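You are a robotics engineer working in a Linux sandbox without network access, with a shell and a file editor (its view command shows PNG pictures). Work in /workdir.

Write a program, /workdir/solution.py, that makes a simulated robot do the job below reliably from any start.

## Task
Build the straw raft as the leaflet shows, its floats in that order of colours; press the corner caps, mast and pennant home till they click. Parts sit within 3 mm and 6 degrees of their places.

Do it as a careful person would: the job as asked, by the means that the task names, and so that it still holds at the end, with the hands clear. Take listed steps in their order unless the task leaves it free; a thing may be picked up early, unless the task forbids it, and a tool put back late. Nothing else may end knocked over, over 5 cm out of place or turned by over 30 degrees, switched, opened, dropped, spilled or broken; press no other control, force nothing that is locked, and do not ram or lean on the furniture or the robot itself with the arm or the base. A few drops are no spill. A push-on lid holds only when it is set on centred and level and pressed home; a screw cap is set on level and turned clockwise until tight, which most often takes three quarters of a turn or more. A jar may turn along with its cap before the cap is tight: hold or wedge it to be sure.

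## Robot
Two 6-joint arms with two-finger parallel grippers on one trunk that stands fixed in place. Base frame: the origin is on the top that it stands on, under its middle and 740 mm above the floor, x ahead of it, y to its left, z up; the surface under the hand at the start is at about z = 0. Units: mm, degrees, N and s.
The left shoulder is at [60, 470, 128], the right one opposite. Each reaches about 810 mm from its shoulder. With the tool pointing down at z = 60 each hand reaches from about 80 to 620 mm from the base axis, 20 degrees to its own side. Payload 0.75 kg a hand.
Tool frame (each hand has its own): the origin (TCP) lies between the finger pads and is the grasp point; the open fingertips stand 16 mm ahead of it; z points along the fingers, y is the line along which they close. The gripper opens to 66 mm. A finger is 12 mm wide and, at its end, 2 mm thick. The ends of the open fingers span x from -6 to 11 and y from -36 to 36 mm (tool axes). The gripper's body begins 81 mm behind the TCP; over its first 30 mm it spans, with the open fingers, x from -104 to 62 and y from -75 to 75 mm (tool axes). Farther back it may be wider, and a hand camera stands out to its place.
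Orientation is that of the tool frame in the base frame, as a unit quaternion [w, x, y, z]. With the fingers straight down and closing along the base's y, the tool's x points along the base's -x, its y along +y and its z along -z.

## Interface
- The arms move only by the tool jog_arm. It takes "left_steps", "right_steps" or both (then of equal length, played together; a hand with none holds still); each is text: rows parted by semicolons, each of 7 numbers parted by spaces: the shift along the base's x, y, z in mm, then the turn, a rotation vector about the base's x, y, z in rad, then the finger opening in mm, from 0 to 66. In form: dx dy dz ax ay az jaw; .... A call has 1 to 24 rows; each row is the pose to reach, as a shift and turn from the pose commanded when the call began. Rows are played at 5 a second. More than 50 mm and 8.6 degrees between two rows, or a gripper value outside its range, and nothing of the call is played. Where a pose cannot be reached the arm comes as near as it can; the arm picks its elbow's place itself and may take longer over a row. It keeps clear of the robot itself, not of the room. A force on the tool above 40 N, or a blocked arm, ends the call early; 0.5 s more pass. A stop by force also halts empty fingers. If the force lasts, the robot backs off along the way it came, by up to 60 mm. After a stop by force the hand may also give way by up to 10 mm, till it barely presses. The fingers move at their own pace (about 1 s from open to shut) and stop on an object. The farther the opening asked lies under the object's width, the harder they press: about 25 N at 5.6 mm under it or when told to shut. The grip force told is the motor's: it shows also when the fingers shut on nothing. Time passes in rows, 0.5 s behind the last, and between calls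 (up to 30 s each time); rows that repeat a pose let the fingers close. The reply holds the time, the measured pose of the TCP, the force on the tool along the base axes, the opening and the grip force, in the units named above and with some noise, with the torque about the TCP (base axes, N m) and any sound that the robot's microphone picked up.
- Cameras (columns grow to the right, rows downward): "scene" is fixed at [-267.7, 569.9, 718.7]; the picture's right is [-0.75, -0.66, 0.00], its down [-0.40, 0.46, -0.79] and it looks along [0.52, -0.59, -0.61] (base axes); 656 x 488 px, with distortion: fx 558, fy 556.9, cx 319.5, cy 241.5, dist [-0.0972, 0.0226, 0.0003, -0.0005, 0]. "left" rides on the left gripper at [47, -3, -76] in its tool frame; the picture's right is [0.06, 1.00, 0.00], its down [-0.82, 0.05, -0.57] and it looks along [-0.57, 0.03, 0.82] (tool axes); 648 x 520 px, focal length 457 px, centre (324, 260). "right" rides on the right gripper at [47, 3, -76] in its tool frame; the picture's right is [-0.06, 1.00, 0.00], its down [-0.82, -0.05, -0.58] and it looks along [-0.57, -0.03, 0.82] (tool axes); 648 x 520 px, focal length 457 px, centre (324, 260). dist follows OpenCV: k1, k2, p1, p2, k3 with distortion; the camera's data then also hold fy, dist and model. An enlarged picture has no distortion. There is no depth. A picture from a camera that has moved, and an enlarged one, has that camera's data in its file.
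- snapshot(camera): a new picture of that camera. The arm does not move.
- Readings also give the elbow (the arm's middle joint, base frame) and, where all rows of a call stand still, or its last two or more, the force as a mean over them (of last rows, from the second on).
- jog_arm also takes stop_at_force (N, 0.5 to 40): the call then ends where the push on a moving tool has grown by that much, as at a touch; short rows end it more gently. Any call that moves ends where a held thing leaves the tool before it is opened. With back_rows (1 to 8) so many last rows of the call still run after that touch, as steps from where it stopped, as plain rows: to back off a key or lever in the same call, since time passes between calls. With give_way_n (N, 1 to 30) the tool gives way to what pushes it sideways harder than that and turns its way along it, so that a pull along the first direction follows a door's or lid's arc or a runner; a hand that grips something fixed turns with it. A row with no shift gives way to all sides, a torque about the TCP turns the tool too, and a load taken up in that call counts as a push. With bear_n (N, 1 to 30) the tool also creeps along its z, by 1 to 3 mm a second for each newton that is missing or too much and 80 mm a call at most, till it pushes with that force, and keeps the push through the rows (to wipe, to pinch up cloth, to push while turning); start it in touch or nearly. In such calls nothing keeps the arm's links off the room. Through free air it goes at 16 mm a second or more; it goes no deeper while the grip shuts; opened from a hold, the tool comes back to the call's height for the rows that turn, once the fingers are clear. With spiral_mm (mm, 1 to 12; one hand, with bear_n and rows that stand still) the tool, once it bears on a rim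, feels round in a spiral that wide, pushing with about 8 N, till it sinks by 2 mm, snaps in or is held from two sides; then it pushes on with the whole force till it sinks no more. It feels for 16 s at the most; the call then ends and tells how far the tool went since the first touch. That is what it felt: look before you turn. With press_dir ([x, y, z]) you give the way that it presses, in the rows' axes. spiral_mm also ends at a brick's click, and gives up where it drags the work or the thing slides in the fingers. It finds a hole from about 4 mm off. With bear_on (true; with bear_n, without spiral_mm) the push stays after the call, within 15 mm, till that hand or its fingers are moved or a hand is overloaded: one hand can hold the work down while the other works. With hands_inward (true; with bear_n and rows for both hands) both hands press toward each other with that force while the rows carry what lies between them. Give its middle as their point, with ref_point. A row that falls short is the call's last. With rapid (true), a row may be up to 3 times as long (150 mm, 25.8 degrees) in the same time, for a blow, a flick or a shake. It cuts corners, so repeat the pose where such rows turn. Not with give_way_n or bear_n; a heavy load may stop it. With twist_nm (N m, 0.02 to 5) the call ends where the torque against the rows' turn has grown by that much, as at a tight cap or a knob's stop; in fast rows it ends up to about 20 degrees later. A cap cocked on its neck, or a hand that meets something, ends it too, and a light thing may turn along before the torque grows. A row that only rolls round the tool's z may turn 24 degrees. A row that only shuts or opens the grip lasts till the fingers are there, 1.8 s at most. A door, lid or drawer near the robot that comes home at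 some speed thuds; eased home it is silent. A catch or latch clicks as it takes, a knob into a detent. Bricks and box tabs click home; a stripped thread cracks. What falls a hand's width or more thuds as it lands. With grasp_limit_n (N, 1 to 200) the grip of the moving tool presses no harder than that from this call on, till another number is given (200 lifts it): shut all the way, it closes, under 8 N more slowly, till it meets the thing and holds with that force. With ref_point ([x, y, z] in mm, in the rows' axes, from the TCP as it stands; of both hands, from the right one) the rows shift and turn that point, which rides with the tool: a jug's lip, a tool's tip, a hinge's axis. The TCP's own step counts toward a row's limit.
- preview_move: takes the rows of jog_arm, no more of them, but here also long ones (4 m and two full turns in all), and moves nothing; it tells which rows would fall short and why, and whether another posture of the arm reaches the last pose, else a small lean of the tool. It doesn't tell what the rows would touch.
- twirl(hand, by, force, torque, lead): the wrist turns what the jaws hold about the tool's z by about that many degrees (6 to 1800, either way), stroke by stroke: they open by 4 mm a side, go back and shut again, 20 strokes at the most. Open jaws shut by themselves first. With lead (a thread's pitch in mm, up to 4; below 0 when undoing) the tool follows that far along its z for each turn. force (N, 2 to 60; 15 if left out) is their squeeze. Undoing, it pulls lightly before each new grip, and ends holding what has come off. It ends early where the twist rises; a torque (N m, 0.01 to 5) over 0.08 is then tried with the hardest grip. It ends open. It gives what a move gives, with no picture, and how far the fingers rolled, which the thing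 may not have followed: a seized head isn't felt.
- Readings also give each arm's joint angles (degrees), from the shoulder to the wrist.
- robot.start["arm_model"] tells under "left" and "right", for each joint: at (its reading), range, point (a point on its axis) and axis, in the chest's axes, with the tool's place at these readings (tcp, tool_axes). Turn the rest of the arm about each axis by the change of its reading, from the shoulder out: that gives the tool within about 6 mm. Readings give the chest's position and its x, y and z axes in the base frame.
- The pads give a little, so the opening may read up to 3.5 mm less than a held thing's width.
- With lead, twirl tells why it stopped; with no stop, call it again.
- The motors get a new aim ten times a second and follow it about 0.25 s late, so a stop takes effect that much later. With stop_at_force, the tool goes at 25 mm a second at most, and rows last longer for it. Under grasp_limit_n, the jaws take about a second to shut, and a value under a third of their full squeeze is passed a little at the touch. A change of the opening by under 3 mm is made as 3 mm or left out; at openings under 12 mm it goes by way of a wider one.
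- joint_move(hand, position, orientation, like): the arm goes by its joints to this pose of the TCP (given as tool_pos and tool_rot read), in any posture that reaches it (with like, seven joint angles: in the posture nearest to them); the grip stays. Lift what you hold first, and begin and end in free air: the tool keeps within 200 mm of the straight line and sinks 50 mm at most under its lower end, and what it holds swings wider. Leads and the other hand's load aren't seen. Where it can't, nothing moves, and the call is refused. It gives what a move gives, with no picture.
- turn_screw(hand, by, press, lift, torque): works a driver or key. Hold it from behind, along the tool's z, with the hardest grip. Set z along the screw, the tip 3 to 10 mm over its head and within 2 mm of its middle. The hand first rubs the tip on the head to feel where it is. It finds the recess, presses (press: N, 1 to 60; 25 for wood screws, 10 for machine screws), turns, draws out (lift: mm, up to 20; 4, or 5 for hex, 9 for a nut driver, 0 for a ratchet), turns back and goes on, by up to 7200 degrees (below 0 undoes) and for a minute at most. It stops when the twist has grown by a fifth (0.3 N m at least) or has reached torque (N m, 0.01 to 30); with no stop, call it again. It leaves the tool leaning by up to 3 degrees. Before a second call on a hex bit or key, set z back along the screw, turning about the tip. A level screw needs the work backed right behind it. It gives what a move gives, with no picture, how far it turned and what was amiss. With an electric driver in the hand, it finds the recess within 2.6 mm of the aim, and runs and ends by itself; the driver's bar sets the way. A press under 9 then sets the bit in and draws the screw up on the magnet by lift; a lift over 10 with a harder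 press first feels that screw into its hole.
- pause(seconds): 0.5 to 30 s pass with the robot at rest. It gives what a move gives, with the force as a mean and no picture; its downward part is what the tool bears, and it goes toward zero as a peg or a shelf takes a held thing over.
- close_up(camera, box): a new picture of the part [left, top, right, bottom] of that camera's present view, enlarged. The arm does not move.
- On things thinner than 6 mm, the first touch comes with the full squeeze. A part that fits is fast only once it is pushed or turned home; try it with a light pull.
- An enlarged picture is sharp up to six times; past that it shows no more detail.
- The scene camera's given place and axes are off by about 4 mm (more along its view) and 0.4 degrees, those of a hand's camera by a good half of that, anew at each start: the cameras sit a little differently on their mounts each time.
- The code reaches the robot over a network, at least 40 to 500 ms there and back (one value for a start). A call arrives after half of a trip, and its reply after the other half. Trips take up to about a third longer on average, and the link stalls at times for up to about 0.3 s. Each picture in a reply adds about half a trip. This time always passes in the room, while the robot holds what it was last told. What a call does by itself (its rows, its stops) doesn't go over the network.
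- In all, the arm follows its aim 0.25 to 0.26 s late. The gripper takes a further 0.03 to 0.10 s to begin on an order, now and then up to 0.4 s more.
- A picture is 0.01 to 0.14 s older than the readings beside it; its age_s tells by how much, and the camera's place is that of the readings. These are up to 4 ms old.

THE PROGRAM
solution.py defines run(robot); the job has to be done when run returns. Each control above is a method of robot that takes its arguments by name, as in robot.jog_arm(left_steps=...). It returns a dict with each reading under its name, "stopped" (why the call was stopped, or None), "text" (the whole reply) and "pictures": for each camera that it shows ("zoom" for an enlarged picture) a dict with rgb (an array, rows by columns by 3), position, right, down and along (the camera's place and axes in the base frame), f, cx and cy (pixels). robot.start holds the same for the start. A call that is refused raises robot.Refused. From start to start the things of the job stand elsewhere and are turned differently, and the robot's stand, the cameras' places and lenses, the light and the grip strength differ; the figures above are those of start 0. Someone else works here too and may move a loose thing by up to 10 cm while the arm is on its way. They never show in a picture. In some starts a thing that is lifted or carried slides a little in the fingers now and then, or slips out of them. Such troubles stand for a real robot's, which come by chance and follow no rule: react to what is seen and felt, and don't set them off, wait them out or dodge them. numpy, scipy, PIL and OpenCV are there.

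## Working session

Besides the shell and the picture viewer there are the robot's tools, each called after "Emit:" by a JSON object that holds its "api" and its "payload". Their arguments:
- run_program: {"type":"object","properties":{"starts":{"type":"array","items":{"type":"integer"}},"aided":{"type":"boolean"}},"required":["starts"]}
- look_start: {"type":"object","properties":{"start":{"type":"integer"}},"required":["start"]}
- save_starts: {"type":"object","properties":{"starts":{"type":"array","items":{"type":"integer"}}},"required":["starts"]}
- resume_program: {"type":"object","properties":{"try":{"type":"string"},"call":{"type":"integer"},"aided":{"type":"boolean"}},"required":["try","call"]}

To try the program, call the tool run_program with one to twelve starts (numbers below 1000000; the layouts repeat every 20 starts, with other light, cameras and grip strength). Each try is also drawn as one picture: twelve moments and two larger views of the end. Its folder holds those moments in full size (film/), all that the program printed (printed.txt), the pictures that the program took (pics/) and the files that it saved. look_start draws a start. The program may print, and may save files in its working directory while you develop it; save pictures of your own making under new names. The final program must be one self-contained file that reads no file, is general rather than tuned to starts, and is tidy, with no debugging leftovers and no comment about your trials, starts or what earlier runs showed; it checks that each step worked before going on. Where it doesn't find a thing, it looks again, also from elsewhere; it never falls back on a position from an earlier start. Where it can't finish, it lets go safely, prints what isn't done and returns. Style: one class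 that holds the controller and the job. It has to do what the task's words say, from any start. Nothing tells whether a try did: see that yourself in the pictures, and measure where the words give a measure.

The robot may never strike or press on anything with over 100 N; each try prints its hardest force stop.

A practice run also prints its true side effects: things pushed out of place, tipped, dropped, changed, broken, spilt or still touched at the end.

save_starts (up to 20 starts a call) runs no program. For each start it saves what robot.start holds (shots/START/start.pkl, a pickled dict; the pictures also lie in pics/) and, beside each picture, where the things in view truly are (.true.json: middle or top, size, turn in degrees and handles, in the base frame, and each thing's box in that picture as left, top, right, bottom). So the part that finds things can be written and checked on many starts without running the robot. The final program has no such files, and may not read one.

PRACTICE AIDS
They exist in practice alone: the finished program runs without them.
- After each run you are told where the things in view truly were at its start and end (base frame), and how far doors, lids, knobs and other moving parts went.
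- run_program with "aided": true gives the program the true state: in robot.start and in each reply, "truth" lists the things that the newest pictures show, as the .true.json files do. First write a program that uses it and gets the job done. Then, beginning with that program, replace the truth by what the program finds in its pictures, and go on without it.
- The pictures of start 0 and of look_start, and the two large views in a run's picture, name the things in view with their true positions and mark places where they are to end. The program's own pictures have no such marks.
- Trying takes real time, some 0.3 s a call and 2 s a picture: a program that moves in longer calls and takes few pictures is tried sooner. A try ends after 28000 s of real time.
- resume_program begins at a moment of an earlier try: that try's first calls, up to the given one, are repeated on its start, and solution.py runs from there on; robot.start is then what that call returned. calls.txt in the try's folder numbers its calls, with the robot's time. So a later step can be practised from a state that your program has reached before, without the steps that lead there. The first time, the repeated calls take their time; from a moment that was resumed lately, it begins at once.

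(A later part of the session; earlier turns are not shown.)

```bash
cd /workdir && cat src/c_kit.py src/d_arm.py
```

```text
# ---------------------------------------------------------------- the kit

BOARD_TOP = 8.6
FINGERTIP, PAD_MIDDLE = 15.5, 3.3
SPINS = about(2, np.arange(0, 360, 15))
HALF_TURNS = about(2, np.array([0, 180]))
LYING = about(1, 90)
PAD = np.array([PAD_MIDDLE, 0, FINGERTIP - 4])
PAD_POINTS = PAD + [(-15, 0, 0), (15, 0, 0)]
BOARD_SPOTS = np.array(list(product(range(-145, 106, 15), range(-350, 351, 15), [0])), float)

USUAL = dict(
    rests=[np.eye(4)],          # how it may lie on level ground
    lays=[0],                   # which of these it may be put down in
    twins=np.eye(4)[None],      # the turns that leave it the same
    spin=None,                  # the axis that it is round about
    turns=(0,),                 # the turns on the ground that leave it nearly the same
    pit=None,                   # the mouth of a hole that tells its ends apart
    mates=[(0, 0, 0)],          # the points that have to meet the seat
    width=0.0, squeeze=200,     # between the jaws, and their greatest force
    enough=14, match=0.5,       # so many edge points have to be in view, and this share of them has to fit
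    shown=0.8, trust=1.0)       # the share that has to be in view to find it, and the weight of its edges


def grip(point, lean, spin=0, lead=4.0, lowest=None, cost=0.0):
    """The tool's pose in a thing's frame, and a cost. It comes from the thing's top, leaning about the line of its
    jaws; the fingertips end a lead past the point, or their lowest corner at that height."""
    tool = at(*point) @ about(2, spin) @ about(1, 180 + lean) @ at(-PAD_MIDDLE, 0, lead - FINGERTIP)
    if lowest is not None:
        tool[2, 3] += lowest - carry(tool, [(PAD_MIDDLE + x, 0, FINGERTIP) for x in (-5, 5)])[:, 2].min()
    return tool, cost


def kind_of(parts, marked=None, unseen=(), grips=(), **traits):
    """A kind of thing: its coloured parts, of which the first few may be marked as those to find it by,
    its solids that give no edges, its grips, and the traits in which it is not as usual."""
    body = shape([s for part in [p for p, _ in parts] + list(unseen) for s in part.solids])
    mark = shape([s for part, _ in parts[:marked] for s in part.solids])
    size = np.ptp(np.vstack([s.corners for s in body.solids]), axis=0).max()
    probes, cloud = skin(mark, max(2.5, size / 60)), skin(body, max(5.0, size / 30))
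    free = np.diag([1.0] * 3 + [axis != traits.get("spin") for axis in range(3)])
    return Record(parts=parts, free=free, colour=parts[0][1], body=body, size=size, cloud=cloud,
                  probes=probes[np.random.default_rng(0).permutation(len(probes))[:120]],
                  centre=(cloud.min(0) + cloud.max(0)) / 2, area=sum(s.hull.area for s in mark.solids) / 4,
                  grips=np.array([g for g, _ in grips]), costs=np.array([c for _, c in grips]), **{**USUAL, **traits})


def frame_kind():
    parts = []
    for s in (1, -1):
        parts += [box((-97, 97), (82 * s, 104 * s), (0, 8.1)), box((82.1 * s, 91.9 * s), (-85, 85), (0, 5.1)),
                  box((-77.7, 77.7), (101.2 * s, 104 * s), (1, 16.3))]
        parts += [block([(x + e * half, y * s, z) for e in (1, -1) for y in (82, 99.9)
                         for half, z in ((6.5, 1), (6.5, 15.3), (4.6, 18.6))]) for x in range(-78, 79, 26)]
        for e in (1, -1):
            parts += [box((79 * e, 96.9 * e), (82.1 * s, 99.8 * s), (1, 20.9)),
                      moved(at(87 * e, 91 * s, 0), turned([(4, 17), (4, 39.1), (3.1, 40)]))]
    return kind_of([(joined(*parts), "white")], enough=120, match=0.45, shown=0.6)


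def board_kind():
    slab = box((-154.4, 114), (-360, 360), (-BOARD_TOP, 0), 8)
    rails = [box((-140, 100), (y - 4, y + 4), (0, 8.5)) for y in (180, 320)]
    rails += [box((x - 4, x + 4), (-295, -140), (0, 8.5)) for x in (-50, 60)]
    stand = moved(at(-40, -335, 0), turned([(11.5, 0), (11.5, 22)]))
    return kind_of([(slab, "wood")], unseen=rails + [stand], enough=30, match=0.4, trust=0.1,
                   floor=shape([s for part in [slab] + rails for s in part.solids]))


def leaflet_kind():
    def sheet(half):
        return block([(x + back, y, z) for x, z in ((0, 0), (149, 266)) for y in (-half, half) for back in (0, 1)], 8)

    return kind_of([(sheet(210), "white")], unseen=[moved(at(1, 0, -1), sheet(225))], enough=20, trust=0.02)


def float_kind(colour):
    straw = turned([(5.9, -99.8), (5.9, 99.8)], 4)
    straw.edges = np.vstack([rim(5.9, z, (1, 0), (1, 0), 1.0).edges for z in (-99.8, 99.8)])
    grips = [grip((x, 0, 0), lean, lowest=-4.0, cost=(x / 25) ** 2) for x in range(-40, 41, 20)
             for lean in range(-50, 51, 10)]
    return kind_of([(moved(LYING, straw), colour)], rests=[at(0, 0, 6)], twins=HALF_TURNS, spin=0, width=12, squeeze=12,
                   grips=grips, mates=[(-91, 0, 0), (91, 0, 0)], enough=25)


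def bar_kind():
    bar = joined(box((-98, 98), (-9, 9), (0, 8)), turned([(4, 1), (4, 19), (3, 20)]),
                 *[moved(at(x, 0, 0), bore(4.5, 8)) for x in (-87, 87)])
    grips = [grip((x, 0, 4), lean, lowest=2.0, cost=(x / 25) ** 2) for x in range(-60, 61, 15)
             for lean in range(-50, 51, 10)]
    rests = [np.eye(4), at(0, 0, 1) @ about(0, 25), at(0, 0, 9) @ about(0, 90)]
    return kind_of([(bar, "green")], rests=rests, twins=HALF_TURNS, width=18, grips=grips,
                   mates=[(-87, 0, 0), (87, 0, 0)], enough=30)


def deck_kind():
    deck = joined(box((-103, 103), (-23, 23), (0, 6)), moved(at(-45, 0, 0), turned([(8, 1), (8, 20.5), (6.5, 22)])),
                  moved(at(25, 0, 0), turned([(8.3, 1), (8.3, 22)])), moved(at(25, 0, 0), bore(5.5, 22)),
                  *[moved(at(x, 0, 0), bore(4.5, 6)) for x in (-91, 91)])
    grips = [grip((x, 0, 3), lean, spin, lowest=1.2, cost=(x / 20) ** 2) for x in range(-45, 46, 15)
             for lean in range(-50, 51, 10) for spin in (0, 180)]
    return kind_of([(deck, "brown")], turns=(0, 180), pit=at(25, 0, 22), width=46, grips=grips,
                   mates=[(-91, 0, 0), (91, 0, 0)], enough=40)


def cap_kind():
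    cap = joined(turned([(8, 0), (8, 15.5), (6.5, 17)]), bore(5.5, 0, -1))
    grips = [grip((0, 0, 11.5 if abs(lean) < 35 else 10 if abs(lean) < 90 else 7), lean, lead=3.5)
             for lean in range(-170, 181, 10)]
    rests = [np.eye(4), at(0, 0, 17) @ about(0, 180), at(-8.5, 0, 8) @ LYING]
    return kind_of([(cap, "black")], rests=rests, twins=SPINS, spin=2, turns=(0, 180), pit=about(0, 180), width=16,
                   grips=grips, lays=[0, 2])


def ring_kind():
    grips = [grip((0, 0, 0), lean, lowest=-3.8) for lean in range(-40, 41, 10)]
    return kind_of([(torus(14.5, 5), "orange")], rests=[at(0, 0, 5.5)], twins=SPINS, spin=2, width=39, grips=grips)


def mast_kind():
    mast = joined(turned([(3, 0), (4, 1), (4, 149), (3, 150)], 3), turned([(6.5, 28), (6.5, 32)]))
    grips = [grip((0, 0, z), side * lean, cost=(z - 44) / 15) for z in (44, 60, 80) for side in (1, -1)
             for lean in range(35, 86, 10)]
    return kind_of([(mast, "purple")], rests=[np.eye(4), at(-75, 0, 5) @ LYING], twins=SPINS, spin=2,
                   turns=(0, 180), width=8, grips=grips)


def sail_kind():
    stripes = [box((7.4 * s, 46 * s), (-0.65, 0.65), z) for s in (1, -1) for z in ((17.6, 31.2), (44.8, 58.4))]
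    cloth = joined(turned([(7.2, 0), (7.2, 90)], 3), bore(4.6, 90), box((-46, 46), (-0.6, 0.6), (4, 72)))
    grips = [grip((0, 0, 83), lean, spin, lead=5) for lean in range(-70, 71, 10) for spin in range(0, 180, 15)]
    return kind_of([(joined(*stripes), "red"), (cloth, "white")], marked=1, twins=HALF_TURNS, turns=(0, 180),
                   rests=[np.eye(4), at(0, 45, 7.2) @ about(0, 90)], width=14.4, grips=grips, match=0.4,
                   mates=[(-8, 0, 0), (8, 0, 0)], enough=40)


def pennant_kind():
    flag = block([(x, y, z) for y in (-0.65, 0.65) for x, z in ((6, 4), (6, 22), (36, 14))], 1.5)
    pennant = joined(turned([(7, 0), (7, 22.5), (5.5, 24)]), flag, bore(5.3, 0, -1))
    grips = [grip((0, 0, 15), lean, spin + skew, cost=abs(skew) / 20) for lean in range(-70, 71, 10)
             for spin in (0, 180) for skew in (-12, 0, 12)]
    rests = [np.eye(4)] + [at(0, 12 * s, 7) @ about(0, 90 * s) @ about(2, -10 * s) for s in (1, -1)]
    return kind_of([(pennant, "pink")], rests=rests, width=14, grips=grips)


def seat_of(name, on, point, entry, turn=0, click=False):
    """A part's place: a point on what carries it, its turn on the frame, and how far above it the fit begins."""
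    return Record(name=name, on=on, point=point, entry=entry, turn=turn, click=click)


KINDS = {"frame": frame_kind(), "board": board_kind(), "leaflet": leaflet_kind(),
         **{f"{colour} float": float_kind(colour) for colour in ("red", "yellow", "blue")},
         "bar": bar_kind(), "cap": cap_kind(), "deck": deck_kind(), "ring": ring_kind(), "mast": mast_kind(),
         "sail": sail_kind(), "pennant": pennant_kind()}

FLOAT_ORDER = ("red", "yellow", "blue", "blue", "yellow", "red")
STEPS = [
    [seat_of(f"{colour} float", "frame", (65 - 26 * n, 0, 14), 10.6, 90) for n, colour in enumerate(FLOAT_ORDER)],
    [seat_of("bar", "frame", (0, y, 21), 19) for y in (91, -91)],
    [seat_of("cap", "frame", (x, y, 29), 11, click=True) for x in (87, -87) for y in (91, -91)],
    [seat_of("deck", "bar", (0, 0, 8), 12, -90)],
    [seat_of("ring", "deck", (-45, 0, 11.3), 16)],
    [seat_of("mast", "deck", (25, 0, 6), 16, click=True)],
    [seat_of("sail", "mast", (0, 0, 32), 118, 90)],
    [seat_of("pennant", "mast", (0, 0, 134), 16, -90, click=True)],
]
# ---------------------------------------------------------------- the arms and the room they have

SHOULDERS = {"left": (60, 470, 128), "right": (60, -470, 128)}
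JOINT_AXES = (2, 1, 1, 0, 1, 0)
JOINT_RANGE = np.array([(-150, -95, 32, -110, 12, -168), (150, 66, 172, 110, 121, 168)])
FRICTION = np.array([0.2, 0.85, 0.3, 0.02, 0.02, 0.02])     # how far a joint's command leads it while it moves
TURNABOUT = np.array([0.04, 0.35, 0.1, 0.05, 0.05, 0.05])   # the least move that is worth reversing a joint for
OPEN = 66.0

FINGER = block([(x, y, FINGERTIP) for x in (-1.7, 8.3) for y in (-0.1, 1.46)]
               + [(x, y, -30) for x in (-17.9, 17.4) for y in (4.4, 21.4)], 1.5)
FINGER_ROOT = shape(box((-27, 33), (4.5, 27), (-81, -29.5)).solids)
PALM = shape([box(*span).solids[0] for span in (
    ((-35, 35), (-75, 75), (-111, -81)), ((35, 62), (-20, 20), (-100, -81)),
    ((-122, -35), (-32, 32), (-155, -95)), ((-38, 38), (-38, 38), (-215, -111)))])
ARM_BASE, UPPER_ARM, FOREARM = (shape(box(*span, 50).solids) for span in (
    ((-130, 65), (-65, 65), (-128, 25)), ((-30, 75), (-35, 35), (0, 330)), ((-20, 300), (-35, 35), (-28, 28))))
TRUNK = shape(turned([(55, 0), (55, 600)], 50).solids)
FINGER_POINTS, ROOT_POINTS, PALM_POINTS = skin(FINGER, 4), skin(FINGER_ROOT, 12), skin(PALM, 12)
COARSE_POINTS = [skin(part, 30) for part in (FINGER, PALM, UPPER_ARM, FOREARM)]
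MIRROR = np.diag([1.0, -1, 1, 1])
FINGERS = {1: (FINGER, FINGER_ROOT), -1: (block(carry(MIRROR, FINGER.solids[0].corners), 1.5), moved(MIRROR, FINGER_ROOT))}

CELL, CORNER, CELLS = 2.0, np.array([-140.0, -660.0]), np.array([470, 660])


def mount_of(name):
    """A hand camera's drawn pose in its tool's frame."""
    side = 1 if name == "left" else -1
    along = unit((-0.5738, 0.0349 * side, 0.8182))
    down = unit(np.cross(along, (0.0604 * side, 0.9982, 0)))
    return pose(np.c_[np.cross(down, along), down, along], (47, -2.85 * side, -75.9))


def links(q):
    """The frames of the six joints and of the tool, seen from the shoulder."""
    q = np.moveaxis(np.asarray(q, float), -1, 0)
    frames = [about(2, q[0])]
    for link in (about(1, q[1]), at(60, 0, 300) @ about(1, q[2] - 90), about(0, q[3]),
                 at(300, 0, 0) @ about(1, q[4]), about(0, q[5]), at(200, 0, 0) @ about(1, 90)):
        frames.append(frames[-1] @ link)
    return frames


def joints_for(tools):
    """The joint angles for tool poses seen from the shoulder; out of reach, the elbow comes out straight."""
    x, y, z = np.moveaxis(tools[..., :3, 3] - 200 * tools[..., :3, 2], -1, 0)
    upper, bend, span = np.hypot(300, 60), np.arctan2(60, 300), np.sqrt(x * x + y * y + z * z)
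    inner = np.arccos(np.clip((upper ** 2 + span ** 2 - 300 ** 2) / (2 * upper * span), -1, 1))
    elbow = np.arccos(np.clip((span ** 2 - upper ** 2 - 300 ** 2) / (2 * upper * 300), -1, 1))
    arm = np.degrees([np.arctan2(y, x), np.arctan2(np.hypot(x, y), z) - inner - bend, elbow + bend])
    wrist = about(1, 90 - arm[1] - arm[2]) @ about(2, -arm[0]) @ tools @ about(1, -90)
    hand = np.degrees([np.arctan2(wrist[..., 1, 0], -wrist[..., 2, 0]), np.arccos(np.clip(wrist[..., 0, 0], -1, 1)),
                       np.arctan2(wrist[..., 0, 1], wrist[..., 0, 2])])
    return np.moveaxis(np.concatenate([arm, hand]), 0, -1)


def strain(q):
    """How awkward each posture is; infinite beyond the joints' range."""
    spare = np.minimum((q - JOINT_RANGE[0]) / (20, 8, 45, 30, 25, 15), (JOINT_RANGE[1] - q) / (20, 8, 20, 30, 15, 15))
    cost = (np.maximum(1 - spare, 0) ** 2).sum(-1) * 3
    return np.where(spare.min(-1) > 0, cost + (q[..., 3] / 70) ** 2 + (q[..., 5] / 170) ** 2, np.inf)


def paired(points, jaw):
    """Points of one finger, as those of both at that opening."""
    points = points + (0, jaw / 2, 0)
    return np.vstack([points, points * (1, -1, 1)])


def cells(points):
    index = np.clip((points[..., :2] - CORNER) / CELL + 0.5, 0, CELLS - 1).astype(int)
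    return index[..., 0], index[..., 1]


def relief(shapes):
    """A map of the height of the shapes (with their poses) over the table."""
    top = np.zeros(CELLS, np.float32)
    for part, T in shapes:
        for s in part.solids:
            corners = carry(T, s.corners)
            (i0, i1), (j0, j1) = cells(np.array([corners.min(0) - CELL, corners.max(0) + 2 * CELL]))
            normals = s.planes[:, :3] @ T[:3, :3].T
            room = normals @ T[:3, 3] - s.planes[:, 3] + np.hypot(*normals[:, :2].T)
            room = room - np.outer(CORNER[0] + CELL * np.arange(i0, i1), normals[:, 0])[:, None]
            room = room - np.outer(CORNER[1] + CELL * np.arange(j0, j1), normals[:, 1])
            rise = np.where(np.abs(normals[:, 2]) < 1e-3, 1e-3, normals[:, 2])
            upper, lower = (room / rise)[..., rise > 0].min(-1), (room / rise)[..., rise < 0].max(-1)
            top[i0:i1, j0:j1] = np.maximum(top[i0:i1, j0:j1], np.where(upper >= lower, upper, 0))
    return top


def widened(top, margin):
    return cv2.dilate(top, cv2.getStructuringElement(cv2.MORPH_ELLIPSE, (2 * int(margin / CELL) + 1,) * 2))


def headroom(top, points):
    """How far the lowest of each set of points stays above the map."""
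    return (points[..., 2] - top[cells(points)]).min(-1)
```

```bash
cd /workdir && sed -n 1,430p src/e_job.py
```

```text
# ---------------------------------------------------------------- the controller and the job

WOBBLE = doubt_of(0.25, 0.04)       # what the arm's model leaves unexplained, anew in each posture
TINY = doubt_of(0.02, 0.005)
BACK_OFF = 55                       # from a grip to the pose where the hand looks at it
HOVER = 36                          # from where a fit begins up to where the part is measured
TALLEST = 170                       # a hand that searches keeps above this
REGRIP = 9                          # the cost of putting a part down on its way
SEARCH_SPOTS = [(-130, -260), (-100, 240), (-230, -60), (30, -260), (-230, 130), (-250, -270), (60, 170),
                (-80, -400), (60, -80), (-250, 290), (80, -380), (-340, -160), (-330, 100), (20, 350)]


class RaftBuilder:
    """The estimate of the scene, the control of both arms, and the job. Troubles are raised as RuntimeError."""

    def __init__(self, robot):
        self.robot, self.dice = robot, np.random.default_rng(0)
        self.nodes, self.doubt = [], np.zeros((0, 0))
        self.arms = [self.new_arm(name) for name in SHOULDERS]
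        names = ["frame", "board", "leaflet"] + [seat.name for seats in STEPS for seat in seats]
        self.things = [self.new_node(name=name, kind=KINDS[name], free=KINDS[name].free, known=False, seat=None)
                       for name in names]
        self.frame, self.board, self.leaflet, *self.parts = self.things
        self.note(robot.start)

    # ------------------------------------------------------------ the estimate
    # Each node has a pose in its parent's frame and six rows in one covariance matrix.

    def new_node(self, place=np.eye(4), parent=None, doubt=TINY, free=np.eye(6), **more):
        slot = slice(len(self.doubt), len(self.doubt) + 6)
        self.doubt = block_diag(self.doubt, doubt)
        self.nodes.append(Record(slot=slot, pose=place, parent=parent, rates=np.eye(6), free=free, **more))
        return self.nodes[-1]

    def new_arm(self, name):
        base = self.new_node(at(*SHOULDERS[name]), None, doubt_of(7, 0.6))
        chain = self.new_node(parent=base, doubt=np.eye(6) * 2.5 ** 2)
        tool = self.new_node(parent=chain, doubt=WOBBLE)
        camera = self.new_node(mount_of(name), tool, doubt_of(2.5, 0.3))
        return Record(name=name, base=base, chain=chain, tool=tool, camera=camera, readings=np.zeros(6),
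                      offsets=np.zeros(6), slack=np.zeros(6), jaw=OPEN, held=None, wood=None)

    def note(self, reply):
        """Takes in the readings of a reply."""
        for arm in self.arms:
            w, *xyz = reply[f"{arm.name}_tool_rot"]
            shift = np.subtract(reply[f"{arm.name}_tool_pos"], SHOULDERS[arm.name])
            before, arm.readings = arm.readings, joints_for(pose(Rotation.from_quat([*xyz, w]).as_matrix(), shift))
            arm.width, arm.force = reply[f"{arm.name}_gripper_width"], np.array(reply[f"{arm.name}_force"])
            kept, slot = np.exp(-np.abs(arm.readings - before).max() / 15), arm.tool.slot
            arm.tool.pose = step(kept * unstep(arm.tool.pose))
            self.doubt[slot] *= kept
            self.doubt[:, slot] *= kept
            self.doubt[slot, slot] += (1 - kept ** 2) * WOBBLE
            self.refresh(arm)
        return reply

    def refresh(self, arm):
        arm.q = arm.readings + arm.offsets
        *joints, arm.chain.pose = links(arm.q)
        arm.chain.rates = np.radians([adjoint(inv(arm.chain.pose) @ joint)[:, 3 + axis]
                                      for joint, axis in zip(joints, JOINT_AXES)]).T

    def where(self, node):
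        return np.eye(4) if node is None else self.where(node.parent) @ node.pose

    def rates_of(self, node):
        """How a node's pose in the room changes with each entry of the estimate."""
        if node is None:
            return np.zeros((6, len(self.doubt)))
        rates = adjoint(inv(node.pose)) @ self.rates_of(node.parent)
        rates[:, node.slot] += node.rates
        return rates

    def between(self, origin, node):
        """A node's pose as seen from another, and its rates."""
        T = inv(self.where(origin)) @ self.where(node)
        return T, node.free @ (self.rates_of(node) - adjoint(inv(T)) @ self.rates_of(origin))

    def doubt_between(self, origin, node):
        rates = self.between(origin, node)[1]
        return rates @ self.doubt @ rates.T + TINY

    def absorb(self, origin, node, T, info):
        """Moves the estimate so that the node lies at T from the origin, and shrinks the doubt by that information."""
        rates = self.between(origin, node)[1]
        spread, seen = self.doubt @ rates.T, self.doubt_between(origin, node)
        for _ in range(2):
            change = spread @ np.linalg.solve(seen, unstep(inv(self.between(origin, node)[0]) @ T))
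            for other in self.nodes:
                other.pose = other.pose @ step(change[other.slot])
            for arm in self.arms:
                arm.offsets = arm.offsets + change[arm.chain.slot]
                self.refresh(arm)
        self.doubt -= spread @ np.linalg.solve(np.eye(6) + info @ seen, info) @ spread.T
        self.doubt = (self.doubt + self.doubt.T) / 2

    def put(self, thing, T, doubt, parent=None):
        """Begins a thing's estimate anew."""
        thing.pose, thing.parent, thing.known = T, parent, True
        self.doubt[thing.slot] = self.doubt[:, thing.slot] = 0
        self.loosen(thing, doubt)

    def attach(self, thing, parent):
        """From now on the thing goes where that parent goes."""
        T, rates = self.between(parent, thing)
        spread = rates @ self.doubt
        self.doubt[thing.slot], self.doubt[:, thing.slot] = spread, spread.T
        self.doubt[thing.slot, thing.slot] = spread @ rates.T
        thing.pose, thing.parent = T, parent

    def loosen(self, thing, doubt):
        self.doubt[thing.slot, thing.slot] += thing.free @ doubt @ thing.free

    def other(self, arm):
        return self.arms[arm is self.arms[0]]

    def holder(self, thing):
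        return next((arm for arm in self.arms if arm.held is thing), None)

    # ------------------------------------------------------------ seeing

    def fingers(self, arm, width):
        """The fingers' shapes with their poses in the tool's frame."""
        return [(part, at(0, side * width / 2, 0)) for side, parts in FINGERS.items() for part in parts]

    def limbs(self, arm):
        joints, tool = [arm.base.pose @ joint for joint in links(arm.q)], self.where(arm.tool)
        return [(ARM_BASE, arm.base.pose), (UPPER_ARM, joints[1]), (FOREARM, joints[3]), (PALM, tool),
                *[(part, tool @ T) for part, T in self.fingers(arm, arm.width)]]

    def hiders(self, camera, but=(), arms=None):
        """All that may stand in a camera's way."""
        shapes = [(t.kind.body, self.where(t), t.name == "cap") for t in self.things if t.known and t not in but]
        shapes += [(part, T, True) for arm in arms or self.arms for part, T in self.limbs(arm)]
        return [(part, inv(camera) @ T, black) for part, T, black in shapes + [(TRUNK, np.eye(4), True)]]

    def view_of(self, arm, picture):
        rgb = cv2.GaussianBlur(picture["rgb"].astype(np.float32), (0, 0), 0.6)
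        view = Record(arm=arm, rgb=rgb, size=np.array(rgb.shape[1::-1]), f=picture["f"], zoom=1.0,
                      centre=np.array([picture["cx"], picture["cy"]]) - 0.5, wood=arm.wood)
        if self.board.known:
            camera = self.where(arm.camera)
            spots = carry(inv(camera) @ self.where(self.board), BOARD_SPOTS)
            spots = spots[in_picture(view, spots)]
            spots = spots[~hidden(self.hiders(camera), spots)]
            if len(spots) > 25:
                view.wood = arm.wood = np.median(read(rgb, project(view, spots)), axis=0)
        if view.wood is None:
            view.wood = wood_of(rgb)
        return view

    def look(self, arm):
        return self.view_of(arm, self.robot.snapshot(camera=arm.name)["pictures"][arm.name])

    def look_closely(self, wide, point, radius):
        """An enlarged picture of the room round a point of the wide one, in the same light."""
        seen = carry(inv(self.where(wide.arm.camera)), point)
        half = wide.size * min(max(radius * wide.f / seen[2] / wide.size[1], 0.1), 0.5)
        middle = np.clip(project(wide, seen), half, wide.size - half)
        left, top, right, bottom = (int(edge) for edge in (*(middle - half), *(middle + half)))
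        reply = self.robot.close_up(camera=wide.arm.name, box=[left, top, right, bottom])
        picture = reply["pictures"]["zoom"]
        rgb = cv2.GaussianBlur(picture["rgb"].astype(np.float32), (0, 0), 1.0)
        gain = np.median(rgb, axis=(0, 1)) / np.maximum(np.median(wide.rgb[top:bottom, left:right], axis=(0, 1)), 1)
        return Record(arm=wide.arm, rgb=rgb, size=np.array(rgb.shape[1::-1]), f=picture["f"], wood=wide.wood * gain,
                      centre=np.array([picture["cx"], picture["cy"]]) - 0.5, zoom=picture["f"] / wide.f)

    def track(self, view, thing, doubts=(TINY,)):
        """Measures a thing near its estimate, adding each doubt in turn till it fits.
        True if it is there, False if it should show and doesn't, None if too little of it can show."""
        camera, verdict = view.arm.camera, None
        hiders = self.hiders(self.where(camera), [thing])
        for doubt in doubts:
            fit = fit_edges(view, thing.kind, self.between(camera, thing)[0],
                            self.doubt_between(camera, thing) + doubt, hiders)
            if fit is None:
                break
            if fit.match > thing.kind.match:
                self.loosen(thing, doubt)
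                self.absorb(camera, thing, fit.pose, fit.info * thing.kind.trust)
                return True
            verdict = False
        return verdict

    def ground(self, thing):
        """A map of what that thing may lie on."""
        if thing is self.frame:
            return np.full(CELLS, BOARD_TOP, np.float32)
        raft = [(t.kind.body, self.where(t)) for t in self.things if t.seat or t is self.frame]
        return relief([(self.board.kind.floor, self.where(self.board))] + raft)

    def find(self, view, thing):
        """Looks in the whole picture for a thing of that kind besides the known ones: its pose, doubt and fit."""
        kind, camera, ground = thing.kind, self.where(view.arm.camera), self.ground(thing)
        hiders = self.hiders(camera, [thing])
        alike = [t.kind.body for t in self.things if t.kind.colour == kind.colour or t is self.leaflet]
        like = likeness(view, view.rgb, kind.colour)
        if kind.colour == "white":
            like *= cv2.morphologyEx(likeness(view, view.rgb, "wood"), cv2.MORPH_CLOSE, np.ones((61, 61)))
        like[silhouette(view, [h for h in hiders if h[2] or any(h[0] is body for body in alike)])] = 0.3
        mask = cv2.morphologyEx((like > 0.5).astype(np.uint8), cv2.MORPH_CLOSE, np.ones((5, 5)))
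        _, labels, stats, middles = cv2.connectedComponentsWithStats(mask)
        for label in 1 + np.argsort(-stats[1:, 4])[:12]:
            ray = camera[:3, :3] @ sight_lines(view, middles[[label]])[0]
            area = stats[label, 4] * (camera[2, 3] / max(-ray[2], 0.05) / view.f) ** 2
            if 0.1 < area / kind.area < 6:
                found = self.explain(view, thing, like, np.argwhere(labels == label)[:, ::-1], ground, hiders)
                if found:
                    return found
        return None

    def explain(self, view, thing, like, blob, ground, hiders):
        """The way of resting that explains a blob of pixels best, if any does."""
        kind, camera, options = thing.kind, self.where(view.arm.camera), []
        for rest in kind.rests:
            first, cover = guess_pose(view, kind, rest, camera, like, blob, ground, self.dice)
            middle = at(*carry(first, kind.centre))
            for turn in kind.turns if cover > 0.5 else ():
                T = middle @ about(2, turn) @ inv(middle) @ first
                probes = carry(inv(camera) @ T, kind.probes)
                shown = np.mean(in_picture(view, probes) & ~hidden([h for h in hiders if h[2]], probes))
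                doubt = doubt_of(12, 3) if thing is self.frame else resting_doubt(kind, T, ground)
                fit = shown > kind.shown and fit_edges(view, kind, inv(camera) @ T, doubt, hiders)
                if fit and fit.match > kind.match + 0.15:
                    options.append(Record(pose=T, doubt=doubt, fit=fit,
                                          worth=fit.worth + darker_pit(view, kind, fit.pose)))
            if options and options[-1].fit.match > 0.85 and view.zoom == 1:
                break
        return max(options, key=lambda option: option.worth, default=None)

    def discover(self, view, thing):
        """Finds a part in the picture and takes it into the estimate. How a cap lies is told from close up."""
        found = self.find(view, thing)
        if found and thing.name == "cap":
            view = self.look_closely(view, carry(found.pose, thing.kind.centre), 22)
            found = self.find(view, thing)
        if not found:
            return False
        self.put(thing, found.pose, found.doubt)
        thing.known = self.refit(view, thing, found.fit.pose)
        return thing.known

    def refit(self, view, thing, start):
        """Measures a thing that was found at that pose in the camera's frame."""
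        camera = view.arm.camera
        fit = fit_edges(view, thing.kind, self.between(camera, thing)[0], self.doubt_between(camera, thing),
                        self.hiders(self.where(camera), [thing]), start)
        if fit is None or fit.match < thing.kind.match:
            return False
        self.absorb(camera, thing, fit.pose, fit.info)
        return True

    def find_frame(self, view):
        """Finds the frame anywhere in the picture, be it new, or moved, or seen by an arm that is still far off."""
        found, was_known = self.find(view, self.frame), self.frame.known
        if not found:
            return False
        twin = HALF_TURNS[int(found.pose[:3, 0] @ self.frame.pose[:3, 0] < 0)]
        if not was_known:
            self.put(self.frame, found.pose @ twin, doubt_of((30, 30, 0.05), (0.02, 0.02, 5)))
        seen = self.refit(view, self.frame, found.fit.pose @ twin)
        self.frame.known = seen or was_known
        return seen

    def scan(self, view):
        """Measures all that the picture shows, and finds what is missing."""
        for thing in self.things:
            if thing.known and not self.holder(thing):
                loose = thing in self.parts and not thing.seat
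                if self.track(view, thing, (TINY, doubt_of(3, 4)) if loose else (TINY,)) is False and loose:
                    thing.known = False
        absent = set()
        for thing in self.parts:
            if not thing.known and thing.name not in absent and not self.discover(view, thing):
                absent.add(thing.name)

    # ------------------------------------------------------------ moving

    def posture(self, arm, tools):
        return joints_for(inv(arm.base.pose) @ tools @ inv(arm.tool.pose))

    def tools(self, arm, q):
        return arm.base.pose @ links(q)[-1] @ arm.tool.pose

    def jog(self, arm, rows, **options):
        text = "; ".join(" ".join(f"{number:.5f}" for number in (*row, arm.jaw)) for row in rows)
        try:
            reply = self.note(self.robot.jog_arm(**{f"{arm.name}_steps": text}, **options))
        except self.robot.Refused as refusal:
            raise RuntimeError(f"a move was refused: {refusal}") from refusal
        if arm.held and arm.width < arm.held.kind.width - 5:
            lost, arm.held = arm.held, None
            self.attach(lost, None)
            lost.known = False
            raise RuntimeError(f"the {lost.name} slipped out of the {arm.name} hand")
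        if reply["stopped"]:
            arm.slack = np.zeros(6)
            raise RuntimeError(f"the {arm.name} arm was stopped: {reply['stopped']}")
        return reply

    def play(self, arm, path, rest=0, pace=40):
        """Moves through these postures. Each joint's command leads it by its friction, the way it is to go."""
        last, aims = arm.readings, [arm.readings + arm.slack * FRICTION]
        for goal in np.array(path) - arm.offsets:
            change, last = goal - last, goal
            arm.slack = np.where(np.abs(change) > TURNABOUT, np.sign(change),
                                 np.clip(arm.slack + change / FRICTION, -1, 1))
            aim = goal + arm.slack * FRICTION
            strides = np.abs(steps_between(links(np.linspace(aims[-1], aim, 9))[-1]))
            count = 8 * max(np.linalg.norm(strides[:, :3], axis=1).max() / pace,
                            np.linalg.norm(strides[:, 3:], axis=1).max() / np.radians(7.5))
            aims += list(np.linspace(aims[-1], aim, int(count) + 2)[1:])
        poses = links(aims + aims[-1:] * rest)[-1]
        for first in range(0, len(poses) - 1, 22):
            self.jog(arm, np.vstack([steps_between(np.array([poses[first], T])) for T in poses[first + 1:first + 23]]))

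    def line(self, arm, start, goal, spacing=20):
        """The postures along a straight way of the tool, after its start."""
        count = int(np.linalg.norm(goal[:3, 3] - start[:3, 3]) / spacing) + 1
        turn = unstep(inv(start) @ goal)[3:]
        return [self.posture(arm, pose(start[:3, :3], start[:3, 3] + part * (goal - start)[:3, 3])
                             @ step(np.r_[0, 0, 0, part * turn])) for part in np.arange(1, count + 1) / count]

    def shift(self, arm, by, rest=0, spacing=12):
        """Moves the tool straight, as far as the arm reaches."""
        now = self.where(arm.tool)
        path = [q for q in self.line(arm, now, at(*by) @ now, spacing) if q[2] > 22]
        if path:
            self.play(arm, path, rest)

    def set_jaw(self, arm, opening, rows=2, **options):
        arm.jaw = opening
        self.jog(arm, np.zeros((rows, 6)), **options)

    def ease(self, arm, goal, way, short, points, stride=2.5, free=True):
        """Brings the tool along a way to stand that far short of the goal, steering the given points of it by its
        readings. Plain shifts in short steps keep the joints' friction steady, so it turns only if it has to and is
        free to. It ends early where it is held up. Gives how far it is from the goal, along the way and across."""
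        lag, start_force = 0.0, arm.force @ way
        left, across, skew = self.offset(arm, goal, way, points)
        while left > short + 0.8 and lag < 11 and not (lag > 2 and arm.force @ way - start_force > 12):
            advance = min(max(stride, 0.4 * (left - short - 10)), 25)
            if free and (skew > 0.6 or np.linalg.norm(across) > 3) and left - short > 5:
                advance = max(advance, 4)
                self.play(arm, [self.posture(arm, at(*way * (left - advance)) @ goal)])
            else:
                self.nudge(arm, -way * advance - across * (0.75 if free else 0.4))
            before, (left, across, skew) = left, self.offset(arm, goal, way, points)
            lag = max(lag + advance - max(before - left, 0) * 2, 0)
        return left, np.linalg.norm(across) + skew

    def nudge(self, arm, by):
        """A plain shift of the tool, with a lead for the waist's friction where that turns about."""
        sideways = np.cross(UP, self.where(arm.tool)[:3, 3] - arm.base.pose[:3, 3])
        wish, before = by @ unit(sideways), arm.readings
        if abs(wish) < 0.25:
            by = by - wish * unit(sideways)
        else:
            by = by + 0.6 * (np.sign(wish) - arm.slack[0]) * np.radians(FRICTION[0]) * sideways
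            arm.slack[0] = np.sign(wish)
        self.jog(arm, [np.r_[by, 0, 0, 0]])
        arm.slack = np.where(np.abs(arm.readings - before) > 0.2, np.sign(arm.readings - before), arm.slack)

    def offset(self, arm, goal, way, points):
        """How far these points of the tool are from their goal along the way, their shift across it, and their skew."""
        tool = self.where(arm.tool)
        off = carry(tool, points) - carry(goal, points)
        across = off - np.outer(off @ way, way)
        lean = max(angle(tool[:3, axis], goal[:3, axis]) for axis in range(3))
        return off.mean(0) @ way, across.mean(0), max(np.linalg.norm(across - across.mean(0), axis=1).max(), lean - 0.7)

    def heights(self, but=None):
        """A map of all that stands in the room, but for what is held."""
        shapes = [(t.kind.body, self.where(t)) for t in self.things if t.known and t is not but and not self.holder(t)]
        return relief(shapes + [(TRUNK, np.eye(4))] + [(ARM_BASE, arm.base.pose) for arm in self.arms])

    def hand_points(self, arm):
        load = [carry(arm.held.pose, arm.held.kind.cloud)] if arm.held else []
        return np.vstack([paired(np.vstack([FINGER_POINTS[::4], ROOT_POINTS]), arm.held.kind.width if arm.held else OPEN),
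                          PALM_POINTS, *load])

    def arm_points(self, arm, q):
        """A few points all over an arm in that posture, with what it holds."""
        joints, (finger, palm, upper, fore) = arm.base.pose @ np.array(links(q)), COARSE_POINTS
        load = [carry(arm.held.pose, arm.held.kind.cloud[::6])] if arm.held else []
        hand = np.vstack([paired(finger, arm.width), paired(ROOT_POINTS[::6], arm.width), palm, *load])
        return np.vstack([carry(joints[-1], hand), carry(joints[1], upper), carry(joints[3], fore)])

    def gap(self, arm, q, others):
        return cdist(self.arm_points(arm, q), others).min()

    def route(self, arm, goal, floor=0, margin=14):
        """Postures that lead to the goal clear of everything: straight up, across, and straight down."""
        top, hand = np.maximum(widened(self.heights(), margin), floor), self.hand_points(arm)
        others = self.arm_points(self.other(arm), self.other(arm).q)
        least = min(30, self.gap(arm, arm.q, others) - 2)

        def apart(postures):
            return all(np.isfinite(strain(q)) and self.gap(arm, q, others) > least for q in postures)

        def free(a, b):
            postures = np.linspace(a, b, int(np.abs(b - a).max() / 1.5) + 2)
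            return headroom(top, carry(self.tools(arm, postures), hand)).min() > 12 and apart(postures[1::2])

        def ways_up(q):
            tool = self.tools(arm, q)
            ways = [[q] + (self.line(arm, tool, at(0, 0, rise) @ tool, 30) if rise else [])
                    for rise in (0, 15, 30, 50, 80, 120, 170, 230)]
            return [way for way in ways if apart(way[1:]) and free(way[-1], way[-1])]

        pairs = sorted(product(ways_up(arm.q), ways_up(goal)), key=lambda pair: len(pair[0]) + len(pair[1]))
        if not apart([goal]):
            return None
        for attempt in range(len(pairs) + 150 if pairs else 0):
            up, down = pairs[attempt % len(pairs)]
            corners = [up[-1], down[-1]]
            if attempt >= len(pairs):
                spread = np.array([25, 20, 20, 20, 25, 30]) * (0.3 + attempt / 120)
                corners.insert(1, self.dice.normal((up[-1] + down[-1]) / 2 - (0, 0.6 * spread[1], 0, 0, 0, 0), spread))
            if all(free(a, b) for a, b in zip(corners, corners[1:])):
                return up[1:] + corners[len(up) == 1:] + down[::-1][len(down) == 1:]
        return self.route(arm, goal, floor, margin - 6) if margin > 6 else None

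    def travel(self, arm, tool, floor=0):
        """Takes the tool to that pose, first clearing the other arm away if it has to."""
        goal = self.posture(arm, tool)
        if not np.isfinite(strain(goal)):
            raise RuntimeError(f"the {arm.name} arm does not reach the place")
        path = self.route(arm, goal, floor)
```

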